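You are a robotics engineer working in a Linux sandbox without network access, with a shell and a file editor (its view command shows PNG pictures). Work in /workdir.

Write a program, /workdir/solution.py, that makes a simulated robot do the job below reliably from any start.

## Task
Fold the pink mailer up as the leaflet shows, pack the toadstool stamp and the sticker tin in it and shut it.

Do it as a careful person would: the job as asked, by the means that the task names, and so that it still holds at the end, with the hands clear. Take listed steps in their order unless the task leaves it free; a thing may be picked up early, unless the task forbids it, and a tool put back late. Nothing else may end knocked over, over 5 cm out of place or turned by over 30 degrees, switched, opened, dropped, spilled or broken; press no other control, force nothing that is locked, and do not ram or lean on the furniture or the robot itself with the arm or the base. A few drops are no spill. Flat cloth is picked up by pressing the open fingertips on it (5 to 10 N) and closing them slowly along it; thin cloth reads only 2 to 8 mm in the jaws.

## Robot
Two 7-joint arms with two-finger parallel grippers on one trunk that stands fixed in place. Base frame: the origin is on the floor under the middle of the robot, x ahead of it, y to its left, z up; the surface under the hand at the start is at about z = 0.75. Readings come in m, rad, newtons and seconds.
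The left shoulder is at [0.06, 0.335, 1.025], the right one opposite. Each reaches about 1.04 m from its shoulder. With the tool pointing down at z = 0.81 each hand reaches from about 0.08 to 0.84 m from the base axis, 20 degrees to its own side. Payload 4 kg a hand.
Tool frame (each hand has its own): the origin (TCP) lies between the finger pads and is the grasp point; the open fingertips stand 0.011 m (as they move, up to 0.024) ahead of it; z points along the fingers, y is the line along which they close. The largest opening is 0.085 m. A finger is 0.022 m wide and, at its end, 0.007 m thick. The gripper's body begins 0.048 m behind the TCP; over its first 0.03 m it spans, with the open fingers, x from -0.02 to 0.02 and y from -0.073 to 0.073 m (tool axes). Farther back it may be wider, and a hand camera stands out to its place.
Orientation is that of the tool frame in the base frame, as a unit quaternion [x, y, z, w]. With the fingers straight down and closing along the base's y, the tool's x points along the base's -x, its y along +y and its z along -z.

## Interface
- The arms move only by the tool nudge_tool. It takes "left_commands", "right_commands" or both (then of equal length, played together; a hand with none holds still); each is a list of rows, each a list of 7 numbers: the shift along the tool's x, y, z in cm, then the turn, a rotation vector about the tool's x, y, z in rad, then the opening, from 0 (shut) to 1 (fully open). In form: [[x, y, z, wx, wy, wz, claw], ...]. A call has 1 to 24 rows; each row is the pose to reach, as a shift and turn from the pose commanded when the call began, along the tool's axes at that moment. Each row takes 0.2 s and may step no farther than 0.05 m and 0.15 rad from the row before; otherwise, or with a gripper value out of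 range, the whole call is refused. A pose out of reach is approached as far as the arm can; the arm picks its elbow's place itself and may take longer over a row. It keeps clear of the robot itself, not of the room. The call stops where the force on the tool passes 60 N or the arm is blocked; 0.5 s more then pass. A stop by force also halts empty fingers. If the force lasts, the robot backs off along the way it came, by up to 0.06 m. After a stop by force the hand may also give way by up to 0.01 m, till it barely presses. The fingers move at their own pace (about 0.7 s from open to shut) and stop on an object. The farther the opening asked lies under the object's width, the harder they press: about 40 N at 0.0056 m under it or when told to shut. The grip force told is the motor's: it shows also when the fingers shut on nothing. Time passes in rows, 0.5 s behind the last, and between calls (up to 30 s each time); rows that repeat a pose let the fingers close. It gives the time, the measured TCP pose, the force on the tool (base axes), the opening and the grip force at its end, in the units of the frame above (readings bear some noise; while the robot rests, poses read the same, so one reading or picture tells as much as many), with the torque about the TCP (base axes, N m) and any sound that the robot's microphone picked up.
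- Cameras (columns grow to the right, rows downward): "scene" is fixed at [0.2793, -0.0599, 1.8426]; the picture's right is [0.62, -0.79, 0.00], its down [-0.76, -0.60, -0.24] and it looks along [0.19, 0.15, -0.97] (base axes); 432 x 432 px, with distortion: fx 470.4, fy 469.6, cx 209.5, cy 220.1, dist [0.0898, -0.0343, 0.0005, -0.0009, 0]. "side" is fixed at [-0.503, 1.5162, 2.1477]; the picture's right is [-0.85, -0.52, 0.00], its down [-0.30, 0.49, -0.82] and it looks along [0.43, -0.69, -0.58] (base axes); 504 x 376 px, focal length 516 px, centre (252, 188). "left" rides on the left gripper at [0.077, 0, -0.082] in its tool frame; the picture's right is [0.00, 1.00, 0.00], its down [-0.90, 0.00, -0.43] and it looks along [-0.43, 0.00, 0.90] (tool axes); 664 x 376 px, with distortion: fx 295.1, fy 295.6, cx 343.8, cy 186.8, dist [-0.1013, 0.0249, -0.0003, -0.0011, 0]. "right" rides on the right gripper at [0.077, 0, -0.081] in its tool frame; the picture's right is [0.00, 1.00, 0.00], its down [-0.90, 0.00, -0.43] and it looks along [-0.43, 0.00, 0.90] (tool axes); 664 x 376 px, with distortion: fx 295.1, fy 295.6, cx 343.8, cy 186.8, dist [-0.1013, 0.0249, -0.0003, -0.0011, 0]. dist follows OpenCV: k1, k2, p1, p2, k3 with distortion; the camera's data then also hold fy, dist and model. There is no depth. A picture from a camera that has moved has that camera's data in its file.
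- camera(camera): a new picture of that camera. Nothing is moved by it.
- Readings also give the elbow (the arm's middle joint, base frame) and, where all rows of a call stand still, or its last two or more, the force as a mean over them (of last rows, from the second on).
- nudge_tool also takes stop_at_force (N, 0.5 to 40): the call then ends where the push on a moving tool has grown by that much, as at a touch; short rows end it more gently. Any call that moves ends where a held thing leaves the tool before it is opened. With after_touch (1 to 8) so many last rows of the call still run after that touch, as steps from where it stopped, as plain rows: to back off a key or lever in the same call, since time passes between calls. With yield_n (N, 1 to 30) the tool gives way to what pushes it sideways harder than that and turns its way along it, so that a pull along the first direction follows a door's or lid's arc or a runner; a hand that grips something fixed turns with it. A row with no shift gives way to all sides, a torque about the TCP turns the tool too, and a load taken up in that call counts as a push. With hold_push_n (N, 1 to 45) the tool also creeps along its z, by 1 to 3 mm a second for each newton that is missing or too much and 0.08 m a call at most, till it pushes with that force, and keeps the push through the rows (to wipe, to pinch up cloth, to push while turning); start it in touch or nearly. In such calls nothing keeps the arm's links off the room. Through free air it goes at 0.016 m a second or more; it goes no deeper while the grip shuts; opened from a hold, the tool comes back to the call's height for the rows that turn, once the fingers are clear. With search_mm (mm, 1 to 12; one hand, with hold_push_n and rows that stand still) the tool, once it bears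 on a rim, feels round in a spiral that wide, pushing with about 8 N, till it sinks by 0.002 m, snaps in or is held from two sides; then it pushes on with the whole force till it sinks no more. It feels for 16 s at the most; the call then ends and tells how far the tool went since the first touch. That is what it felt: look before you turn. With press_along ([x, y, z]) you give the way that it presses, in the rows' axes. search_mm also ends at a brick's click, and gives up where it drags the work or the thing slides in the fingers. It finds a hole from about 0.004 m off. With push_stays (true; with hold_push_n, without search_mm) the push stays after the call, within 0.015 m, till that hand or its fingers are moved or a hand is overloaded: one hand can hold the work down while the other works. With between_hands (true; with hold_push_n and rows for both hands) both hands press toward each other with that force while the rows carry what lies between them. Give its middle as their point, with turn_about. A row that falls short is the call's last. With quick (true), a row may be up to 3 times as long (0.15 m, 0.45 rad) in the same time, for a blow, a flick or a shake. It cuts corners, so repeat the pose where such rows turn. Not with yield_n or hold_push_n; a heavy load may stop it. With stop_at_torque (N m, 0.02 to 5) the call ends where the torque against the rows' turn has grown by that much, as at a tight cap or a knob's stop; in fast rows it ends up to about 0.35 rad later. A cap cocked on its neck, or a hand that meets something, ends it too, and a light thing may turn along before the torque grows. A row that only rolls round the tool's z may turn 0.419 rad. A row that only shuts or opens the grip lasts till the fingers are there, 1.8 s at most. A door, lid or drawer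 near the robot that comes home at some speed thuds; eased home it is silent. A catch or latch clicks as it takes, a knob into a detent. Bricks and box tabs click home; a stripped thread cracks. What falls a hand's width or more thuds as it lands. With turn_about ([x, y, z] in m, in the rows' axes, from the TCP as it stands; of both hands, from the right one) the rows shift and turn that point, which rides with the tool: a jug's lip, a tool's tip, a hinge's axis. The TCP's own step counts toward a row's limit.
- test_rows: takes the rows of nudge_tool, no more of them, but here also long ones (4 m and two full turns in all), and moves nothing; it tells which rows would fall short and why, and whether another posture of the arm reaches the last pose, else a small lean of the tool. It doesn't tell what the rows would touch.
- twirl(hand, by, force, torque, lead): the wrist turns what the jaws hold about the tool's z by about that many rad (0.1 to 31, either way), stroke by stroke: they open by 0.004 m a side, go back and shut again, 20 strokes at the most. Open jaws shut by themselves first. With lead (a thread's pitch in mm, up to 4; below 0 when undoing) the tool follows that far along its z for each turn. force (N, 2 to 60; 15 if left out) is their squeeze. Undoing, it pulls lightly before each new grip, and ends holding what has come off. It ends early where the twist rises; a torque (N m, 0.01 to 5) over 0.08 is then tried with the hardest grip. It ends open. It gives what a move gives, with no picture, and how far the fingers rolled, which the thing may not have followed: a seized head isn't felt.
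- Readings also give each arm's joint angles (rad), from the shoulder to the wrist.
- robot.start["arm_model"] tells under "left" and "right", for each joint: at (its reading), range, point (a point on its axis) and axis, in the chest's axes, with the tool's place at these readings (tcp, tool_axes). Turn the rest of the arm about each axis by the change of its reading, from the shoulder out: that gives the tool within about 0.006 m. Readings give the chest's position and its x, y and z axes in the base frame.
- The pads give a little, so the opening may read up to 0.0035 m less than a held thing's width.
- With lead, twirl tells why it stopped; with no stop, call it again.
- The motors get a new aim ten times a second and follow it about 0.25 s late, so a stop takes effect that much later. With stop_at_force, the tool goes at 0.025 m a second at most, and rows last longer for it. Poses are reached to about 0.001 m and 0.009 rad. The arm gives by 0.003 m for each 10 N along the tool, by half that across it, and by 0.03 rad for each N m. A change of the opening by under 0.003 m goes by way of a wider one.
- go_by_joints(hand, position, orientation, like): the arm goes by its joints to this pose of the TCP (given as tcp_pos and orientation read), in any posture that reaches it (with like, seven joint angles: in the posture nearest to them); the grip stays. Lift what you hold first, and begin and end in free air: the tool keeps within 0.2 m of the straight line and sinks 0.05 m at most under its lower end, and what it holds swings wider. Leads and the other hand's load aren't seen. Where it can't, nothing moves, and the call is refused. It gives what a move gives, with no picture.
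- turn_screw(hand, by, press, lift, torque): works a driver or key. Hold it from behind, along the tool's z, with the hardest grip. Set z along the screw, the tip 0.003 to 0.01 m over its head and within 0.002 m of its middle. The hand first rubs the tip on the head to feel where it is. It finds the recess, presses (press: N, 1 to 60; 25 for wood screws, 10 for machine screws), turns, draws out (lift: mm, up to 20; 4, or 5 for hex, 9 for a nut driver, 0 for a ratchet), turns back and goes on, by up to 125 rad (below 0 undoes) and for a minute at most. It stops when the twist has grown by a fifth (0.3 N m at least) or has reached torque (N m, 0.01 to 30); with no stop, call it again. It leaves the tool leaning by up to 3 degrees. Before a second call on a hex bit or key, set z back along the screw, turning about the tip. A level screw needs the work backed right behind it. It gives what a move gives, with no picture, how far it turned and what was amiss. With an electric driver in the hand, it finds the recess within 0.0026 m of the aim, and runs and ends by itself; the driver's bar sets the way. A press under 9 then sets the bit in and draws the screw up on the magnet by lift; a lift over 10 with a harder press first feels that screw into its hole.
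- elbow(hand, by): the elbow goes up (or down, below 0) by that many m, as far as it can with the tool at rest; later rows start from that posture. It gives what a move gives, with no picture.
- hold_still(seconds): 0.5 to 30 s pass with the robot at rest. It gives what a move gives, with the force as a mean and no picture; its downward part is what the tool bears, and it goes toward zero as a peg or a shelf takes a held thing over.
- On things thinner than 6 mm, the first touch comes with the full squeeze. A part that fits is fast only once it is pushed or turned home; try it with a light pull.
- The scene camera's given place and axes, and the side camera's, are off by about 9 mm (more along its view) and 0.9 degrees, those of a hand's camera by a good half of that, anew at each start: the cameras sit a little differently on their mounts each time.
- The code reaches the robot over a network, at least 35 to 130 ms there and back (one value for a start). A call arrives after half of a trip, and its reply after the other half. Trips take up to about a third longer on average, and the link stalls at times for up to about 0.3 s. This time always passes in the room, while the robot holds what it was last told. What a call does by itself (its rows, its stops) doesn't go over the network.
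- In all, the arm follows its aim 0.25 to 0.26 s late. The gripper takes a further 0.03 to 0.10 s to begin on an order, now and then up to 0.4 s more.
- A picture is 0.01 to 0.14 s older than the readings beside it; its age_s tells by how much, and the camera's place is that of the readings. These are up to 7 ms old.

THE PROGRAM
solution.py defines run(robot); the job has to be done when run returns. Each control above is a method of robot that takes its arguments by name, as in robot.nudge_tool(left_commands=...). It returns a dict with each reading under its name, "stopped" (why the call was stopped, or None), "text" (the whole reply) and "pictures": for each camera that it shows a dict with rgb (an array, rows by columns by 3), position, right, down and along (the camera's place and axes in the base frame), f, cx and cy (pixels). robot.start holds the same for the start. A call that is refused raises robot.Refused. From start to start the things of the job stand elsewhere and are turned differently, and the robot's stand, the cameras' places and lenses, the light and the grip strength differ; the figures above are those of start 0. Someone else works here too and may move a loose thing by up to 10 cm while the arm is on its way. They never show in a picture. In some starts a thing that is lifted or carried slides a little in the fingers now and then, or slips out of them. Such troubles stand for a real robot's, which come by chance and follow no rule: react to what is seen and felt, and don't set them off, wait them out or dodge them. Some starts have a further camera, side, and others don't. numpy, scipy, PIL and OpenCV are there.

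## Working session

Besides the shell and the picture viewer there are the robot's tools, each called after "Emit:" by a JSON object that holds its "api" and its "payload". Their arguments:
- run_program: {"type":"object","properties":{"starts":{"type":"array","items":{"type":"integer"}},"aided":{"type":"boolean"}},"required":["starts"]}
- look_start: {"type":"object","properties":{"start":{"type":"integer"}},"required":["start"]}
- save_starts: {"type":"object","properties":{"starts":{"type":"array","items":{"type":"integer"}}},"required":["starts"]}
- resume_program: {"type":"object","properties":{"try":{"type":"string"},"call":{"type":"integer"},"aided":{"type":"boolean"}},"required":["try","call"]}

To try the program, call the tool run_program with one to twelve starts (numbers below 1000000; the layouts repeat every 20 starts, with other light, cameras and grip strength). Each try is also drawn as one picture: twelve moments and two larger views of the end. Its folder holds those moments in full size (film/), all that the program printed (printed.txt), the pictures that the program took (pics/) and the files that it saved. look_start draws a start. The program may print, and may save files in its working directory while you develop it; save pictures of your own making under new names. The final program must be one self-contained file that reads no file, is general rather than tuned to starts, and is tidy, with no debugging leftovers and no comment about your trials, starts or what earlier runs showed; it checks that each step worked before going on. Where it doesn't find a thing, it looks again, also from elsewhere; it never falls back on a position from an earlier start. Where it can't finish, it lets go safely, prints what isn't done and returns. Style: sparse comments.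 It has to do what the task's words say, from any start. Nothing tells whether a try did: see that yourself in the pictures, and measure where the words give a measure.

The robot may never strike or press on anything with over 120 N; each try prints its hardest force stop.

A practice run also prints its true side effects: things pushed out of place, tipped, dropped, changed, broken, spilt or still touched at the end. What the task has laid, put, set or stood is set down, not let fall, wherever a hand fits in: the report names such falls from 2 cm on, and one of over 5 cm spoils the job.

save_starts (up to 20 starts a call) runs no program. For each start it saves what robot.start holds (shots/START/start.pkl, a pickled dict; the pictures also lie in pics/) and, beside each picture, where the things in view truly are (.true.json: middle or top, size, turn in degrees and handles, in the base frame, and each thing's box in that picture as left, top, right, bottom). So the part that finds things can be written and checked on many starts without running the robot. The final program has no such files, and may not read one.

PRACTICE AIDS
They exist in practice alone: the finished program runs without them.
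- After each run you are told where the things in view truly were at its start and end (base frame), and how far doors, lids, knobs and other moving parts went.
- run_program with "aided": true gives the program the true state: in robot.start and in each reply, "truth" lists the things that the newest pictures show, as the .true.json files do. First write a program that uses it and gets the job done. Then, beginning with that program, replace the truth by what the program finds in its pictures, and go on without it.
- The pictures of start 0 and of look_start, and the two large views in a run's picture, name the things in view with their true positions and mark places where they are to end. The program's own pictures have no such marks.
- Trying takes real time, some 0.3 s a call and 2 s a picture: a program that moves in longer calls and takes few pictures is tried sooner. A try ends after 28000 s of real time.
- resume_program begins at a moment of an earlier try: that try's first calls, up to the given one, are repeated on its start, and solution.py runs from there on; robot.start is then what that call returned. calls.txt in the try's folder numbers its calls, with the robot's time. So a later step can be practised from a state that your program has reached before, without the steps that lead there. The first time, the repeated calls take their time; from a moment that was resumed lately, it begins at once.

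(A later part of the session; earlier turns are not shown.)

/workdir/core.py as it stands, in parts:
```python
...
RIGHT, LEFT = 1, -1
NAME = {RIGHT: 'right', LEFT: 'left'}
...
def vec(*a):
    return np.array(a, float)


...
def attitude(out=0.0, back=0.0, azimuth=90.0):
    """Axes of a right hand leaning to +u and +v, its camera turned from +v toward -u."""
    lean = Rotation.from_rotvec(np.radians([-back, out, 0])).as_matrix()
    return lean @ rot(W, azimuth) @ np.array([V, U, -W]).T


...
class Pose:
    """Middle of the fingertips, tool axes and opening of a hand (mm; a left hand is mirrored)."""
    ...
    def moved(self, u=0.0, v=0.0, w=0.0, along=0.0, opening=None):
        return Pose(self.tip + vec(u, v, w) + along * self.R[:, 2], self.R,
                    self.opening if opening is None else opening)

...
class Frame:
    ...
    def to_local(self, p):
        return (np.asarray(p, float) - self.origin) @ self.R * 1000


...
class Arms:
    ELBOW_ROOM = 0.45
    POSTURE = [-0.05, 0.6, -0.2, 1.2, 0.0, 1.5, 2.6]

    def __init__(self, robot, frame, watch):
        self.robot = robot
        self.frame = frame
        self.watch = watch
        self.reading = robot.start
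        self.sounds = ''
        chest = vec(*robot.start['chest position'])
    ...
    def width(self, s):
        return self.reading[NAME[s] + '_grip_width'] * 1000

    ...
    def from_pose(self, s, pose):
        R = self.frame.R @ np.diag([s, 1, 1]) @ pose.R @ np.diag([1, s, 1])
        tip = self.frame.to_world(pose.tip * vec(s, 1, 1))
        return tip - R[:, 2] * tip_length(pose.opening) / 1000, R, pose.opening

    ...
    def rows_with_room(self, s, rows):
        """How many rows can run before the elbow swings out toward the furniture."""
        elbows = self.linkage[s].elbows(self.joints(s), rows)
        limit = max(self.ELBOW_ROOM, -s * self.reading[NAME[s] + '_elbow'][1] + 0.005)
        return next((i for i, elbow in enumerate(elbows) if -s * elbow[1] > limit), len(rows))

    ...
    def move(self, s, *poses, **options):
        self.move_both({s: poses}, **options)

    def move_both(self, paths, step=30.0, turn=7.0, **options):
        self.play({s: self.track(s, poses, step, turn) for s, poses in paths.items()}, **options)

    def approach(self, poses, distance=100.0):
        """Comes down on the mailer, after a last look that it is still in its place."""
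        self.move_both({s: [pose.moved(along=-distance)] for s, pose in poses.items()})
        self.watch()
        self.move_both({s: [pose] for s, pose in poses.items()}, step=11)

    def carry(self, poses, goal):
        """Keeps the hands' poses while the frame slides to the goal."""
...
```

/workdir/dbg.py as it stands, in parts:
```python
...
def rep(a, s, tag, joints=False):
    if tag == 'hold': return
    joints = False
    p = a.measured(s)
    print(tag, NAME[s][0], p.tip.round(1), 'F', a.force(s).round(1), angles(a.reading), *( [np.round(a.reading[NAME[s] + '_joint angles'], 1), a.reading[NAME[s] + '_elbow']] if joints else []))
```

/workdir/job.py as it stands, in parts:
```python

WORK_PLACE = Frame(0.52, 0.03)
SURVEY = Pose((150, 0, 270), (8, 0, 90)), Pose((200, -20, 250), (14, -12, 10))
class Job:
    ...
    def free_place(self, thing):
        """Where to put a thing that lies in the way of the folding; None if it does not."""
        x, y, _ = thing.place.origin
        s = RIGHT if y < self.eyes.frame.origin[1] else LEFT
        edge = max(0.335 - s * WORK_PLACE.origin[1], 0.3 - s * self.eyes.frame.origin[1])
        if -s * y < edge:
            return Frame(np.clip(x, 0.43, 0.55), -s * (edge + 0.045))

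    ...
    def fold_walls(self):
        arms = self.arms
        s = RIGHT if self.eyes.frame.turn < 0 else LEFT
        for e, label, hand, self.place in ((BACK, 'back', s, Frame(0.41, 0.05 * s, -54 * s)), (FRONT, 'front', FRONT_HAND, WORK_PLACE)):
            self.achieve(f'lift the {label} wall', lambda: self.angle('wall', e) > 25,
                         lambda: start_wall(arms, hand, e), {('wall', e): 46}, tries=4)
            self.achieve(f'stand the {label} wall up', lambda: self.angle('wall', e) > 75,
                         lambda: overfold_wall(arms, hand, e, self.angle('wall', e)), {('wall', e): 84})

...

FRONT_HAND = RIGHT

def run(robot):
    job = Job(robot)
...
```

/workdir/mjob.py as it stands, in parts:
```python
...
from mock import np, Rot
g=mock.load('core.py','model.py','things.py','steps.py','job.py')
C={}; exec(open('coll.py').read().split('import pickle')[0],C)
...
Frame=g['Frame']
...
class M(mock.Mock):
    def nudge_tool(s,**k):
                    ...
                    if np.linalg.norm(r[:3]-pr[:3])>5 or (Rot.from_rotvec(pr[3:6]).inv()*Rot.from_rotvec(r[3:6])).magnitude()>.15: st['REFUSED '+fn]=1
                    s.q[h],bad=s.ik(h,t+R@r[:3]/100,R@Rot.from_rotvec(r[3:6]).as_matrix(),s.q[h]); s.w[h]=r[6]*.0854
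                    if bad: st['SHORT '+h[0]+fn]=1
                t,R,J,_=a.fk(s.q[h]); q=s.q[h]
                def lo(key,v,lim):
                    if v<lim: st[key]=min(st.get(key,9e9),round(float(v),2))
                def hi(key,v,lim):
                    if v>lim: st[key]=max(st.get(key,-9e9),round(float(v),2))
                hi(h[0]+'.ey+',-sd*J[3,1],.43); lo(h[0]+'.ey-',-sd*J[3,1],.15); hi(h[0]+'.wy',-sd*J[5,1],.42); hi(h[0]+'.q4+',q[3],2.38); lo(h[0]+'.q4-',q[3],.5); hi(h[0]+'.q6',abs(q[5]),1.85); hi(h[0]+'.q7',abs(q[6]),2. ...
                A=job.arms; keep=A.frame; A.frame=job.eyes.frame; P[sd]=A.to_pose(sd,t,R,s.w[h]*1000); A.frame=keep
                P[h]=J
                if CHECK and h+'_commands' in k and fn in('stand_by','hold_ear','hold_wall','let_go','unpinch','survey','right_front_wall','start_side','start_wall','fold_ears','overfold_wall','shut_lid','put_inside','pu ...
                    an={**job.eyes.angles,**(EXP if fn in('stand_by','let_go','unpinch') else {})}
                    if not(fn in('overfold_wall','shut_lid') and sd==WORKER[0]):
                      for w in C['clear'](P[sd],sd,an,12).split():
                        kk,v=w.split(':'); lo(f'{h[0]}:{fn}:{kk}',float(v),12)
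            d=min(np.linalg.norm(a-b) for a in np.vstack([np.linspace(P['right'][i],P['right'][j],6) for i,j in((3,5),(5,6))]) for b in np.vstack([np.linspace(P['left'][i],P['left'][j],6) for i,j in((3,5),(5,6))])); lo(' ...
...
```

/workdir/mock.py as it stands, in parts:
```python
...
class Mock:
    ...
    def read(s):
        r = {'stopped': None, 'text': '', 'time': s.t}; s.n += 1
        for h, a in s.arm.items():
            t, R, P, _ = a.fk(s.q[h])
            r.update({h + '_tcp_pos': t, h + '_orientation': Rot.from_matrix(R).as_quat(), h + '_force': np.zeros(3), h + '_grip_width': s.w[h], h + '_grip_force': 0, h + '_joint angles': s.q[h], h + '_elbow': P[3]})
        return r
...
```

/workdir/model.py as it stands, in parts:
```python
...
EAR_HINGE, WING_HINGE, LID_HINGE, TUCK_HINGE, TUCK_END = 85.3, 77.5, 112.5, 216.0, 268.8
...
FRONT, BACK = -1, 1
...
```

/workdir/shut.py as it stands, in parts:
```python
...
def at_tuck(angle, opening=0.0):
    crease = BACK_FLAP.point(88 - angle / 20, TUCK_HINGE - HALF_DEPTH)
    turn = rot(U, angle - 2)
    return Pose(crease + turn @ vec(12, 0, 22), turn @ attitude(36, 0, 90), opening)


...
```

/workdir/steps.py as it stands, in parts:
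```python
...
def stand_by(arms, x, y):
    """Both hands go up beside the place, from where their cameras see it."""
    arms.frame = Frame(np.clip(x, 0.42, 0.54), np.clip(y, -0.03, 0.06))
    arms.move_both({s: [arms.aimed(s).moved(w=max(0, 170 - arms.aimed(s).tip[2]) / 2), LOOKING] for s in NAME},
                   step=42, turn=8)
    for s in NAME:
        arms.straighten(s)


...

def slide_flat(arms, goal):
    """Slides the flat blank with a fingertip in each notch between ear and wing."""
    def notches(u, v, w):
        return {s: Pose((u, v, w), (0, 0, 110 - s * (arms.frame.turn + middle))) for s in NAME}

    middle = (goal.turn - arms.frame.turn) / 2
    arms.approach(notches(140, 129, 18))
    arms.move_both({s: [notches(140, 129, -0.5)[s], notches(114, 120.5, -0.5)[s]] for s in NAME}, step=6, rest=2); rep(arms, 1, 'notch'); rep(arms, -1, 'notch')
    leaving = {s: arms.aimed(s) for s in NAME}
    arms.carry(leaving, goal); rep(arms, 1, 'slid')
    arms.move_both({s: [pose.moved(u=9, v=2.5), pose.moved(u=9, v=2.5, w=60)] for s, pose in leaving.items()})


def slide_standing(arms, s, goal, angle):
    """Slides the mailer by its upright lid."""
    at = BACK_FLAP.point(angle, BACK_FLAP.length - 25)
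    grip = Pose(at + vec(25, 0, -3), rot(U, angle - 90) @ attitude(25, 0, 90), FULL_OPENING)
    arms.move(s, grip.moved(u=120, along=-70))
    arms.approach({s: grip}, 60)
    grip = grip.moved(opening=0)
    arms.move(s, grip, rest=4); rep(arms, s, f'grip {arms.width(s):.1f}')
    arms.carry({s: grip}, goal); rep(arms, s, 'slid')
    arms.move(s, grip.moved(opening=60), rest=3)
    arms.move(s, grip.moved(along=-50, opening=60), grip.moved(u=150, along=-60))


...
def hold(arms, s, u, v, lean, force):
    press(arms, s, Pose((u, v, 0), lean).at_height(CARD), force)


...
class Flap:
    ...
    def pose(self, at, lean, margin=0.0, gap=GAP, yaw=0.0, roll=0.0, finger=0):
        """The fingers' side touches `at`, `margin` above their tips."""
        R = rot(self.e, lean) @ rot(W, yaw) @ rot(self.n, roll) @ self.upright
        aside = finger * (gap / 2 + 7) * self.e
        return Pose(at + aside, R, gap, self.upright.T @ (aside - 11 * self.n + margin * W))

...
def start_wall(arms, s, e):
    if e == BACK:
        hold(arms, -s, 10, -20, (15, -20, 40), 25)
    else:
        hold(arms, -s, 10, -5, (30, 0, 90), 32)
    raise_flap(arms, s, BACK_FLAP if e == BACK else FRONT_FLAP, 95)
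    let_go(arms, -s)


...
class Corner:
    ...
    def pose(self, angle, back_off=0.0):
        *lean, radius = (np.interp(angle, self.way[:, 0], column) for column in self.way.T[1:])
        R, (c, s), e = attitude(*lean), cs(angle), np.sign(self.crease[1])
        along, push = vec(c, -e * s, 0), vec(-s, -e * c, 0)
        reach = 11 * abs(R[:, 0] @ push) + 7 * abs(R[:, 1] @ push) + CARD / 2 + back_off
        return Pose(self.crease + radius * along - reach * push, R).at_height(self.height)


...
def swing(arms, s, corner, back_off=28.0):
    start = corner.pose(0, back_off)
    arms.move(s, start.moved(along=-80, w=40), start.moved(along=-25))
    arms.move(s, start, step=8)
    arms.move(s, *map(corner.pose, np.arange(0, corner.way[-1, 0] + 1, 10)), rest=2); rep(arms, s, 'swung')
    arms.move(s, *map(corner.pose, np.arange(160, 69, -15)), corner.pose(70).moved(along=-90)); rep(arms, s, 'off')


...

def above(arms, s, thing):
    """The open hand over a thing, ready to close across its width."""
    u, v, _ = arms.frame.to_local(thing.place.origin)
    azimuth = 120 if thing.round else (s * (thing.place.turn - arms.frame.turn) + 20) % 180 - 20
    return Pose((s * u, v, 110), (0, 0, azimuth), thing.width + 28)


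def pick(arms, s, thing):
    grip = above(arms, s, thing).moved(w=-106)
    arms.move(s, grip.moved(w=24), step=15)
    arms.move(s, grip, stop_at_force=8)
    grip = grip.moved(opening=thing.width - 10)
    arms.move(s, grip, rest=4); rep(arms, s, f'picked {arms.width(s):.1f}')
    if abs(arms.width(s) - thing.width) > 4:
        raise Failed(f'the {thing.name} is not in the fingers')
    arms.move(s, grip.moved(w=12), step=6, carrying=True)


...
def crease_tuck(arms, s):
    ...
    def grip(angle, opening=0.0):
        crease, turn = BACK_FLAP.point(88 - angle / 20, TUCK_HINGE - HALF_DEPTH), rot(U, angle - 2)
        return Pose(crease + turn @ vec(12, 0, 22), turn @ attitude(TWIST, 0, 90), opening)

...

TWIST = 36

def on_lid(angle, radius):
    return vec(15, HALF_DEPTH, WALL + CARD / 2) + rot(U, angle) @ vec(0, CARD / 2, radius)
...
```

```bash
cd /workdir && python3 - <<'EOF'
s=open('core.py').read()
s=s.replace("    ELBOW_ROOM = 0.45\n    POSTURE = [-0.05, 0.6, -0.2, 1.2, 0.0, 1.5, 2.6]","    ELBOW_ROOM = {RIGHT: 0.445, LEFT: 0.58}\n    POSTURE = [-0.3, 0.65, -0.6, 1.2, 0.05, 1.5, 2.55]")
s=s.replace("max(self.ELBOW_ROOM, ","max(self.ELBOW_ROOM[s], ")
open('core.py','w').write(s)
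s=open('steps.py').read()
s=s.replace("attitude(TWIST, 0, 90)","attitude(36, 0, 90)").replace("\nTWIST = 36\n","\n")
s=s.replace("np.clip(y, -0.03, 0.06)","np.clip(y, -0.02, 0.08)")
s=s.replace("corner.pose(70).moved(along=-90))","corner.pose(70).moved(along=-50, w=50))")
open('steps.py','w').write(s)
s=open('job.py').read()
s=s.replace("Frame(0.52, 0.03)","Frame(0.52, 0.07)").replace("\nFRONT_HAND = RIGHT\n","\n").replace("FRONT_HAND","LEFT").replace("0.335 - s * WORK","0.32 - s * WORK")
open('job.py','w').write(s)
EOF
sed -i "s/hi(h\[0\]+'.ey+',-sd\*J\[3,1\],.43)/hi(h[0]+'.ey+',-sd*J[3,1],.44 if sd>0 else .55)/; s/hi(h\[0\]+'.wy',-sd\*J\[5,1\],.42)/hi(h[0]+'.wy',-sd*J[5,1],.42 if sd>0 else .55)/; s/abs(q\[6\]),2.9)/abs(q[6]),3.0)/" mjob.py
(python3 mjob.py 1 CHECK=1 > v/m1.txt 2>&1 &  python3 mjob.py 9 CHECK=1 > v/m9.txt 2>&1; wait); cat v/m1.txt; head -8 v/m9.txt
```

```text
The mailer is folded, packed and shut.
survey                       r.ey+=0.44 elbow=1
slide the mailer within reac arms=0.1 l.ey-=0.08 l.q4-=0.03 SHORT lslide_flat=1 l.q7=3.02 elbow=3 r.ey+=0.44
stand the back wall up       r.ey-=0.15
lift the front wall          r:start_wall:link/lid=10.0 r:start_wall:link/wing+=8.0 arms=0.13 hands=1.0 l.ey-=-0.01 l.q6-=-0.3 r:let_go:link/wing+=8.0
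stand the front wall up      l.ey-=0.02 l.q6-=-1.86 hands=24.0 r.ey+=0.44 l.q6=1.86
fold the right ears in       elbow=1 r.ey+=0.45 r.ey-=0.14 r.q6-=-0.0
fold the left ears in        l.ey+=0.55 l.q4+=2.4 l.q6-=-0.14
lift the right outer wall    l:start_side:link/lid=9.0 l:start_side:link/wing-=9.0 elbow=2 r.ey+=0.45 l:let_go:link/lid=11.0 l:let_go:link/wing-=10.0
lift the left outer wall     r:start_side:link/lid=9.0 r:start_side:link/wing+=9.0 l.ey+=0.56 r:let_go:link/lid=11.0 r:let_go:link/wing+=10.0
click the right inner wall h arms=0.14 hands=19.0
click the left inner wall ho arms=0.16
fold the right wing          arms=0.17
fold the left wing           arms=0.17
crease the tuck flap         r.q6-=-1.58 arms=0.19
shut the lid                 r.q6-=-0.45 arms=0.2
time 702 calls 314
The mailer is folded, packed and shut.
move the sticker tin out of  r.q7=3.05 r.ey+=0.49 elbow=1
slide the mailer within reac r.ey-=0.07 r.q4-=0.13 arms=0.18 l.ey+=0.56
stand the back wall up       l:overfold_wall:finger/tuck=-0.0 l:overfold_wall:pad/tuck=-1.0 l.ey-=0.15
lift the front wall          r:start_wall:link/lid=10.0 r:start_wall:link/wing+=8.0 arms=0.13 hands=1.0 l.ey-=-0.01 l.q6-=-0.29 r:let_go:link/wing+=8.0
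stand the front wall up      l.ey-=0.02 l.q6-=-1.86 hands=24.0 r.ey+=0.44 l.q6=1.86
fold the right ears in       elbow=1 r.ey+=0.45 r.ey-=0.14 r.q6-=-0.0
fold the left ears in        l.ey+=0.55 l.q4+=2.4 l.q6-=-0.15
```

```bash
cd /workdir && python3 - <<'EOF'
s=open('steps.py').read()
a=s.index('def slide_flat'); b=s.index('def slide_standing')
s=s[:a]+'''def slide_flat(arms, goal):
    """Squeezes the flat blank between two fingertips on opposite edges and slides it."""
    def fingers(edges, off, w=-0.5):
        return {s: Pose(at + outward * (11 + off) + w * W, (0, 0, azimuth))
                for s, (at, outward, azimuth) in edges.items()}

    def stretch(edges):
        return max(np.linalg.norm(arms.from_pose(s, pose)[0] - arms.linkage[s].points[1])
                   for s, pose in fingers(edges, 12).items())

    lid_side = RIGHT if goal.turn < 0 else LEFT
    across = {s: (vec(134.5, 79, 0), U, 90) for s in NAME}
    lengthwise = {lid_side: (vec(15, TUCK_END, 0), V, 180), -lid_side: (vec(25, -LID_HINGE, 0), -V, 0)}
    edges = lengthwise if abs(arms.frame.turn) > 50 else min(across, lengthwise, key=stretch)
    arms.approach(fingers(edges, 12, 12), 50)
    squeeze = fingers(edges, -3.5)
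    arms.move_both({s: [fingers(edges, 12)[s], squeeze[s]] for s in NAME}, step=4, rest=2); rep(arms, 1, 'squeeze'); rep(arms, -1, 'squeeze')
    arms.carry(squeeze, goal); rep(arms, 1, 'slid')
    arms.move_both({s: [fingers(edges, 4)[s], fingers(edges, 10)[s], fingers(edges, 10, 50)[s]] for s in NAME})


'''+s[b:]
a=s.index('def above'); b=s.index('    arms.move(s, grip.moved(w=24), step=15)')
s=s[:a]+'''def above(arms, s, thing):
    """The open hand over a thing, ready to close across its width."""
    u, v, _ = arms.frame.to_local(thing.place.origin)
    azimuth = 120 if thing.round else (s * thing.place.turn + 25) % 180 - 25
    return Pose((s * u, v, 110), (0, 0, azimuth - s * arms.frame.turn), thing.width + 28)


def pick(arms, s, thing):
    grip = above(arms, s, thing).moved(w=-106)
'''+s[b:]
s=s.replace("hold(arms, -s, 10, -5, (30, 0, 90), 32)","hold(arms, -s, 18, -3, (33, 0, 90), 32)")
open('steps.py','w').write(s)
s=open('job.py').read()
s=s.replace("(FRONT, 'front', LEFT, WORK_PLACE)","(FRONT, 'front', RIGHT, WORK_PLACE)")
open('job.py','w').write(s)
EOF
cat > mshort.sh <<'EOF'
for i in "$@"; do echo "== $i"; python3 mjob.py $i "Job.fold_ears=Job.fold_sides=Job.shut=lambda s:0" 2>&1 | grep -v "front wall\|^time\|is folded"; done
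EOF
(bash mshort.sh 0 1 2 3 4 6 7 8 9 > v/m1.txt & bash mshort.sh 10 11 12 13 14 15 16 17 18 19 > v/m9.txt; wait); cat v/m1.txt v/m9.txt | cut -c1-150; python3 mjob.py 5 CHECK=1 "Job.fold_ears=Job.fold_sides=Job.shut=Job.pack=lambda s:0"
```

```text
== 0
slide the mailer within reac elbow=3 r.ey+=0.44
stand the back wall up       r.ey-=0.15
== 1
survey                       r.ey+=0.44 elbow=1
slide the mailer within reac elbow=3 r.ey+=0.44
lift the back wall           r.ey+=0.45
stand the back wall up       r.ey-=0.15
== 2
move the toadstool stamp out l.q4+=2.38
slide the mailer within reac elbow=3 r.ey+=0.44
stand the back wall up       r.ey-=0.15
== 3
survey                       elbow=2 r.ey+=0.45
move the sticker tin out of  r.wy=0.43
slide the mailer within reac l.ey+=0.56
stand the back wall up       l.ey-=0.15
pack the sticker tin         r.wy=0.43 r.ey-=0.15
== 4
slide the mailer within reac l.ey+=0.56
stand the back wall up       l.ey-=0.15
== 6
survey                       elbow=1 r.ey+=0.44
slide the mailer within reac l.ey+=0.56
stand the back wall up       l.ey-=0.15
pack the sticker tin         r.wy=0.45 r.ey-=0.15
== 7
survey                       elbow=1
move the sticker tin out of  r.ey+=0.44
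slide the mailer within reac elbow=3 r.ey+=0.44
stand the back wall up       r.ey-=0.15
== 8
survey                       elbow=1
slide the mailer within reac l.ey+=0.56
stand the back wall up       l.ey-=0.15
== 9
slide the mailer within reac l.ey+=0.57
== 10
survey                       elbow=2 r.ey+=0.49
slide the mailer within reac l.ey+=0.56
stand the back wall up       l.ey-=0.14
== 11
survey                       elbow=1
move the sticker tin out of  r.q4+=2.38
slide the mailer within reac elbow=3 r.ey+=0.44
stand the back wall up       r.ey-=0.15
== 12
survey                       elbow=1
slide the mailer within reac elbow=3 r.ey+=0.44
stand the back wall up       r.ey-=0.15
== 13
move the toadstool stamp out l.q4+=2.4
slide the mailer within reac elbow=4 r.ey+=0.44
== 14
slide the mailer within reac elbow=3 r.ey+=0.44
stand the back wall up       r.ey-=0.15
== 15
slide the mailer within reac l.ey+=0.56
stand the back wall up       l.ey-=0.15
pack the sticker tin         r.ey-=0.15
== 16
survey                       elbow=2 r.ey+=0.48
move the sticker tin out of  r.wy=0.43
slide the mailer within reac l.ey+=0.56
stand the back wall up       l.ey-=0.15
pack the sticker tin         r.wy=0.43 r.ey-=0.15
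== 17
survey                       elbow=2 r.ey+=0.48
slide the mailer within reac elbow=3 r.ey+=0.45
stand the back wall up       r.ey-=0.15
== 18
survey                       l.q7=3.05
slide the mailer within reac elbow=3 r.ey+=0.44
stand the back wall up       r.ey-=0.15
== 19
survey                       l.q7=3.05
slide the mailer within reac r.ey-=0.15 l.ey+=0.56
stand the back wall up       l.ey-=0.15
The mailer is folded, packed and shut.
survey                       elbow=2 r.ey+=0.46
slide the mailer within reac elbow=3 r.ey+=0.44
stand the back wall up       r.ey-=0.15
lift the front wall          l:start_wall:link/wing-=6.0 arms=0.14 r.ey-=0.03 hands=6.0 l:let_go:link/wing-=6.0
stand the front wall up      r.ey-=0.05 hands=24.0
time 252 calls 110
```

```bash
cd /workdir && ls && cat mk.sh && cat dev.py && cat dbg.py
```

```text
__pycache__
coll.py
core.py
dbg.py
dev.py
earopt.py
earsearch.py
exp.py
fold.py
geo.py
ik.py
job.py
lib0.py
mjob.py
mk.sh
mock.py
model.py
mshort.sh
mtest.py
mtest2.py
pics
runs
shots
shut.py
solution.py
start0
steps.py
t1.py
t2.py
t3.py
t4.py
t5.py
t6.py
t7.py
tab.py
things.py
tools.py
top.py
v
#!/bin/bash
# usage: mk.sh "files" [try call]
cd /workdir
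if [ -n "$2" ]; then R="REPLAY = ('$2', $3)"; else R="REPLAY = None"; fi
( cat $1; echo; echo "$R"; cat dev.py ) > solution.py
python3 -m py_compile solution.py


# ---- development harness ----
import pickle, os, traceback
class Rec:
    def __init__(s, robot):
        s.r = robot; s.Refused = robot.Refused; s.log = []; s.old = []; s.start = robot.start
        if REPLAY:
            d = pickle.load(open(f'/workdir/runs/{REPLAY[0]}/log.pkl', 'rb'))
            s.start = d['start']; s.old = d['log'][:REPLAY[1]]
    def __getattr__(s, name):
        def call(**kw):
            i = len(s.log)
            if i < len(s.old):
                n, k, r = s.old[i]
                if n != name: raise RuntimeError(f'replay mismatch at {i + 1}: {n} vs {name}')
                if i == len(s.old) - 1: MUTE[0] = False
            else:
                try: r = getattr(s.r, name)(**kw)
                except s.Refused as e: r = 'refused: ' + str(e)
            s.log.append((name, kw, r))
            if isinstance(r, str): raise s.Refused(r)
            return r
        return call
MUTE = [bool(REPLAY)]
_print = print
def print(*a, **k):
    if not MUTE[0]: _print(f'[{len(_REC.log)}]', *a, **k)
_run = run
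def run(robot):
    global _REC
    _REC = Rec(robot)
    try: _run(_REC)
    except Exception: _print(traceback.format_exc()[-1200:])
    finally: pickle.dump({'start': _REC.start, 'log': _REC.log}, open('log.pkl', 'wb'))

np.set_printoptions(precision=2, suppress=True, linewidth=160)
KNOWN = ('stopped', 'text', 'time', 'tcp_pos', 'orientation', '_force', 'torque', 'grip_width', 'joint angles', 'elbow', 'chest', 'truth', 'pictures', 'joints allow', 'mean force')
def note(a):
    for k, v in a.reading.items():
        if not any(x in k for x in KNOWN) and v != 'row 1': print('  !!', k[:30], str(v)[:150])
    if a.reading['stopped']: print('  STOP', a.reading['stopped'][:120])
def truth(r):
    return {t['name'].replace('pink mailer ', ''): t for t in r.get('truth', [])}
def angles(r):
    T = truth(r); m = T.get('pink mailer')
    return (f"{m['centre'][0]*1000:.0f},{m['centre'][1]*1000:.0f} {m['yaw']+90:.0f} t{m['tilt']} " if m else '') + ' '.join(f"{''.join(w[0] for w in k.split())}={t['now']:.0f}" for k, t in sorted(T.items()) if 'now' in t and abs(t['now']) > 0.9)
def true_frame(r):
    T = truth(r); m = T['pink mailer']; yaw = m['yaw'] + 90
    d = [vec(*T['right ' + k]['centre']) - T['left ' + k]['centre'] for k in ('inner wall', 'outer wall', 'wall top', 'back ear', 'front ear', 'lid wing')
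         if 'right ' + k in T and 'left ' + k in T and abs(T['right ' + k]['now'] - T['left ' + k]['now']) < 3]
    if d:
        d = np.sum(d, 0); y = np.degrees(np.arctan2(d[1], d[0])) + 90
        if abs((y - yaw + 180) % 360 - 180) < 1: yaw = yaw + (y - yaw + 180) % 360 - 180
    return Frame(*m['centre'][:2], 0.75, yaw)
def where(a):
    r = a.robot.camera(camera='scene'); f = true_frame(r)
    print('where', f.origin[:2].round(3).tolist(), round(f.turn, 1), angles(r)); return f
def rep(a, s, tag, joints=False):
    if tag == 'hold': return
    joints = False
    p = a.measured(s)
    print(tag, NAME[s][0], p.tip.round(1), 'F', a.force(s).round(1), angles(a.reading), *( [np.round(a.reading[NAME[s] + '_joint angles'], 1), a.reading[NAME[s] + '_elbow']] if joints else []))
```

```bash
cd /workdir && cat core.py model.py things.py
```

```text
import re

import numpy as np
import cv2
from scipy.spatial.transform import Rotation

RIGHT, LEFT = 1, -1
NAME = {RIGHT: 'right', LEFT: 'left'}
FULL_OPENING = 85.4
TABLE = 0.75


class Failed(Exception):
    pass


def vec(*a):
    return np.array(a, float)


def rot(axis, degrees):
    axis = np.asarray(axis, float)
    return Rotation.from_rotvec(axis / np.linalg.norm(axis) * np.radians(degrees)).as_matrix()


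def cs(degrees):
    return np.cos(np.radians(degrees)), np.sin(np.radians(degrees))


U, V, W = np.eye(3)


def tip_length(opening):
    """How far the fingertips stand ahead of the TCP (mm)."""
    return np.sqrt(57.5 ** 2 - (37 - (FULL_OPENING - opening) / 2) ** 2) - 33


def attitude(out=0.0, back=0.0, azimuth=90.0):
    """Axes of a right hand leaning to +u and +v, its camera turned from +v toward -u."""
    lean = Rotation.from_rotvec(np.radians([-back, out, 0])).as_matrix()
    return lean @ rot(W, azimuth) @ np.array([V, U, -W]).T


def attitude_angles(R):
    axis = np.cross(W, -R[:, 2])
    size = np.linalg.norm(axis)
    lean = axis * np.arctan2(size, -R[2, 2]) / max(size, 1e-12)
    x = Rotation.from_rotvec(-lean).apply(R[:, 0].copy())
    azimuth = (np.degrees(np.arctan2(-x[0], x[1])) + 120) % 360 - 120
    return vec(np.degrees(lean[1]), -np.degrees(lean[0]), azimuth)


class Pose:
    """Middle of the fingertips, tool axes and opening of a hand (mm; a left hand is mirrored)."""

    def __init__(self, at, R, opening=0.0, point=(0, 0, 0)):
        self.R = R if np.ndim(R) == 2 else attitude(*R)
        self.tip = np.asarray(at, float) - self.R @ np.asarray(point, float)
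        self.opening = opening

    def moved(self, u=0.0, v=0.0, w=0.0, along=0.0, opening=None):
        return Pose(self.tip + vec(u, v, w) + along * self.R[:, 2], self.R,
                    self.opening if opening is None else opening)

    def lowest(self):
        return self.tip[2] - 11 * abs(self.R[2, 0]) - (self.opening / 2 + 7) * abs(self.R[2, 1])

    def at_height(self, w):
        return self.moved(w=w - self.lowest())


class Frame:
    """A place on the table: u to the right, v ahead (the mailer's lid side), w up, in mm."""

    def __init__(self, x, y, turn=0.0):
        self.origin = vec(x, y, TABLE)
        self.turn = turn
        self.R = rot(W, turn - 90)

    def to_world(self, p):
        return self.origin + np.asarray(p, float) @ self.R.T / 1000

    def to_local(self, p):
        return (np.asarray(p, float) - self.origin) @ self.R * 1000


class Linkage:
    """Predicts where an arm will put its elbow."""

    def __init__(self, model, chest):
        self.zero = vec(*model['at'])
        self.points = np.array(model['point']) + chest
        self.axes = np.array(model['axis']) / np.linalg.norm(model['axis'], axis=1)[:, None]
        self.tool = vec(*model['tcp']) + chest, np.array(model['tool_axes']).T

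    def forward(self, joints):
        R, t, points, axes = np.eye(3), np.zeros(3), [], []
        for p, a, r in zip(self.points, self.axes,
                           Rotation.from_rotvec(self.axes * (joints - self.zero)[:, None]).as_matrix()):
            points.append(R @ p + t)
            axes.append(R @ a)
            R, t = R @ r, t + R @ (p - r @ p)
        return R @ self.tool[0] + t, R @ self.tool[1], np.array(points), np.array(axes)

    def elbows(self, joints, rows):
        for p, R, _ in rows:
            for _ in range(3):
                t, now, points, axes = self.forward(joints)
                J = np.vstack([np.cross(axes, t - points).T, axes.T])
                error = np.r_[p - t, Rotation.from_matrix(R @ now.T).as_rotvec()]
                joints = joints + J.T @ np.linalg.solve(J @ J.T + 1e-5 * np.eye(6), error)
            yield points[3]


class Arms:
    ELBOW_ROOM = {RIGHT: 0.445, LEFT: 0.58}
    POSTURE = [-0.3, 0.65, -0.6, 1.2, 0.05, 1.5, 2.55]

    def __init__(self, robot, frame, watch):
        self.robot = robot
        self.frame = frame
        self.watch = watch
        self.reading = robot.start
        self.sounds = ''
        chest = vec(*robot.start['chest position'])
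        self.linkage = {s: Linkage(robot.start['arm_model'][NAME[s]], chest) for s in NAME}
        self.aim = {s: self.tcp(s) for s in NAME}
        self.opening = {s: min(self.width(s), FULL_OPENING) for s in NAME}

    def tcp(self, s):
        return (vec(*self.reading[NAME[s] + '_tcp_pos']),
                Rotation.from_quat(self.reading[NAME[s] + '_orientation']).as_matrix())

    def joints(self, s):
        return vec(*self.reading[NAME[s] + '_joint angles'])

    def width(self, s):
        return self.reading[NAME[s] + '_grip_width'] * 1000

    def force(self, s):
        f = self.reading.get(NAME[s] + '_mean force', self.reading[NAME[s] + '_force'])
        return vec(*f) @ self.frame.R * vec(s, 1, 1)

    def to_pose(self, s, p, R, opening):
        tip = self.frame.to_local(p + R[:, 2] * tip_length(opening) / 1000) * vec(s, 1, 1)
        return Pose(tip, np.diag([s, 1, 1]) @ self.frame.R.T @ R @ np.diag([1, s, 1]), opening)

    def from_pose(self, s, pose):
        R = self.frame.R @ np.diag([s, 1, 1]) @ pose.R @ np.diag([1, s, 1])
        tip = self.frame.to_world(pose.tip * vec(s, 1, 1))
        return tip - R[:, 2] * tip_length(pose.opening) / 1000, R, pose.opening

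    def aimed(self, s):
        return self.to_pose(s, *self.aim[s], self.opening[s])

    def measured(self, s):
        return self.to_pose(s, *self.tcp(s), min(self.width(s), FULL_OPENING))

    def track(self, s, poses, step, turn):
        """Rows of at most `step` mm and `turn` degrees through the poses."""
        def angles(pose):
            return attitude_angles(rot(W, s * self.frame.turn) @ pose.R)

        rows, a = [], self.aimed(s)
        for b in poses:
            ea, eb = angles(a), angles(b)
            n = max(1, int(np.ceil(max(np.linalg.norm(b.tip - a.tip) / step,
                                       np.linalg.norm(eb - ea) / turn) - 1e-6)))
            for t in np.arange(1, n + 1) / n:
                R = rot(W, -s * self.frame.turn) @ attitude(*(ea + t * (eb - ea)))
                between = Pose(a.tip + t * (b.tip - a.tip), R, a.opening + t * (b.opening - a.opening))
                rows.append(self.from_pose(s, between))
            a = b
        return rows

    def commands(self, s, rows):
        p0, R0 = self.aim[s]
        return [[*map(float, (p - p0) @ R0 * 100), *map(float, Rotation.from_matrix(R0.T @ R).as_rotvec()),
                 float(np.clip(opening / FULL_OPENING, 0, 1))] for p, R, opening in rows]

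    def rows_with_room(self, s, rows):
        """How many rows can run before the elbow swings out toward the furniture."""
        elbows = self.linkage[s].elbows(self.joints(s), rows)
        limit = max(self.ELBOW_ROOM[s], -s * self.reading[NAME[s] + '_elbow'][1] + 0.005)
        return next((i for i, elbow in enumerate(elbows) if -s * elbow[1] > limit), len(rows))

    def straighten(self, s):
        """Brings the arm back to its usual posture where it has drifted from it."""
        if np.abs(self.joints(s) - self.POSTURE)[[0, 2, 4]].max() > 0.25:
            p, R = self.aim[s]
            self.reading = self.robot.go_by_joints(hand=NAME[s], position=p.tolist(), like=self.POSTURE,
                                                   orientation=Rotation.from_matrix(R).as_quat().tolist())
            note(self)

    def play(self, tracks, rest=0, carrying=False, **options):
        n = max(map(len, tracks.values())) + rest
        tracks = {s: t + t[-1:] * (n - len(t)) for s, t in tracks.items()}
        while n:
            m = min(n, 24)
            for s, t in tracks.items():
                if self.rows_with_room(s, t[:m]) < min(m, 3) and self.joints(s)[5] > 0.35:
                    self.reading = self.robot.elbow(hand=NAME[s], by=0.015)
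                m = max(min(m, 3), self.rows_with_room(s, t[:m]))
            self.reading = self.robot.nudge_tool(**{NAME[s] + '_commands': self.commands(s, t[:m])
                                                    for s, t in tracks.items()}, **options)
            self.sounds += str(self.reading.get('heard', ''))
            note(self)
            stopped = self.reading['stopped']
            if stopped:
                for s in NAME:
                    tracks.setdefault(s, [(*self.aim[s], self.opening[s])] * n)
                    self.aim[s] = self.tcp(s)
                if carrying or 'left the tool' not in stopped:
                    raise Failed(stopped)
                m = max(0, int(re.search(r'row (\d+)', stopped).group(1)) - 2)
            elif any('out of reach' in key for key in self.reading):
                self.aim = {s: self.tcp(s) for s in NAME}
                raise Failed('a pose was out of reach')
            else:
                for s, t in tracks.items():
                    self.aim[s], self.opening[s] = t[m - 1][:2], t[m - 1][2]
            n -= m
            tracks = {s: t[m:] for s, t in tracks.items()}

    def move(self, s, *poses, **options):
        self.move_both({s: poses}, **options)

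    def move_both(self, paths, step=30.0, turn=7.0, **options):
        self.play({s: self.track(s, poses, step, turn) for s, poses in paths.items()}, **options)

    def approach(self, poses, distance=100.0):
        """Comes down on the mailer, after a last look that it is still in its place."""
        self.move_both({s: [pose.moved(along=-distance)] for s, pose in poses.items()})
        self.watch()
        self.move_both({s: [pose] for s, pose in poses.items()}, step=11)

    def carry(self, poses, goal):
        """Keeps the hands' poses while the frame slides to the goal."""
        start, tracks = self.frame, {s: [] for s in poses}
        n = int(np.linalg.norm(goal.origin - start.origin) * 70 + abs(goal.turn - start.turn) / 7) + 1
        for t in np.arange(1, n + 1) / n:
            self.frame = Frame(*(start.origin + t * (goal.origin - start.origin))[:2],
                               start.turn + t * (goal.turn - start.turn))
            for s, pose in poses.items():
                tracks[s].append(self.from_pose(s, pose))
        self.play(tracks, rest=2)


# The mailer's blank in mm: the base's middle is the origin, the lid lies toward +v.
CARD = 3.0
HALF_WIDTH, HALF_DEPTH, WALL = 88.3, 53.5, 59.0
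EAR_HINGE, WING_HINGE, LID_HINGE, TUCK_HINGE, TUCK_END = 85.3, 77.5, 112.5, 216.0, 268.8
TOP_HINGE, INNER_HINGE, INNER_END = 147.3, 153.8, 213.0
FRONT, BACK = -1, 1


def blank_panels():
    """name: (parent, outward direction, distance of the crease, outline)"""
    def both(half, flip):
        return half + [tuple(np.multiply(p, flip)) for p in half[::-1]]

    notch = [(10.5 * cs(a)[0], 10.5 * cs(a)[1] - LID_HINGE) for a in (0, 36, 72)]
    corner = [(50.3 + 22 * cs(a)[0], TUCK_END - 22 + 22 * cs(a)[1]) for a in (0, 30, 60, 90)]
    ear = [(EAR_HINGE, 57), (131, 57), (134.5, 61), (134.5, 95), (110, 108.8), (EAR_HINGE, 110.7)]
    wing = [(WING_HINGE, 115), (85, 116), (93, 119.5), (101, 125.5), (109, 133.5), (117, 143.5),
            (127, 159), (127, 191.5), (WING_HINGE, 209)]
    outer = [(HALF_WIDTH, HALF_DEPTH), (93, 55), (TOP_HINGE, 55)]
    inner = [(INNER_HINGE, 50.5), (211.3, 48), (211.3, 38), (213.8, 37), (213.8, 19.5), (211.3, 18.5)]
    panels = {
        'base': (None, W, 0, both([(HALF_WIDTH, -HALF_DEPTH), (HALF_WIDTH, HALF_DEPTH)], (-1, 1))),
        ('wall', FRONT): ('base', -V, HALF_DEPTH, both([(85.4, -HALF_DEPTH), (85.4, -LID_HINGE)] + notch, (-1, 1))),
        ('wall', BACK): ('base', V, HALF_DEPTH, both([(85.4, HALF_DEPTH), (85.4, LID_HINGE)], (-1, 1))),
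        'lid': (('wall', BACK), V, LID_HINGE, both([(WING_HINGE, LID_HINGE), (WING_HINGE, TUCK_HINGE)], (-1, 1))),
        'tuck': ('lid', V, TUCK_HINGE, both([(72.3, TUCK_HINGE)] + corner, (-1, 1))),
    }
    for s in (RIGHT, LEFT):
        for e in (FRONT, BACK):
            panels['ear', s, e] = ('wall', e), s * U, EAR_HINGE, np.multiply(ear, (s, e))
        panels['wing', s] = 'lid', s * U, WING_HINGE, np.multiply(wing, (s, 1))
        panels['outer', s] = 'base', s * U, HALF_WIDTH, np.multiply(both(outer, (1, -1)), (s, 1))
        panels['top', s] = (('outer', s), s * U, TOP_HINGE,
                            np.multiply(both([(TOP_HINGE, 55), (INNER_HINGE, 50.5)], (1, -1)), (s, 1)))
        panels['inner', s] = ('top', s), s * U, INNER_HINGE, np.multiply(both(inner, (1, -1)), (s, 1))
    return {name: (*p[:3], np.c_[p[3], np.full(len(p[3]), CARD / 2)]) for name, p in panels.items()}


PANELS = blank_panels()


def placements(angles):
    """Rotation and shift of each panel for the given crease angles."""
    placed = {'base': (np.eye(3), np.zeros(3))}
    for name, (parent, outward, distance, _) in PANELS.items():
        if parent:
            R, t = placed[parent]
            if angles.get(name):
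                turn = rot(np.cross(outward, W), angles[name])
                crease = outward * distance + W * CARD / 2
                R, t = R @ turn, t + R @ (crease - turn @ crease)
            placed[name] = R, t
    return placed


class Thing:
    def __init__(self, name, length, width, height):
        self.name, self.length, self.width, self.height = name, length, width, height
        self.round = length == width
        self.place = None


STAMP = Thing('toadstool stamp', 52, 40, 18)
TIN = Thing('sticker tin', 52, 52, 17)
```

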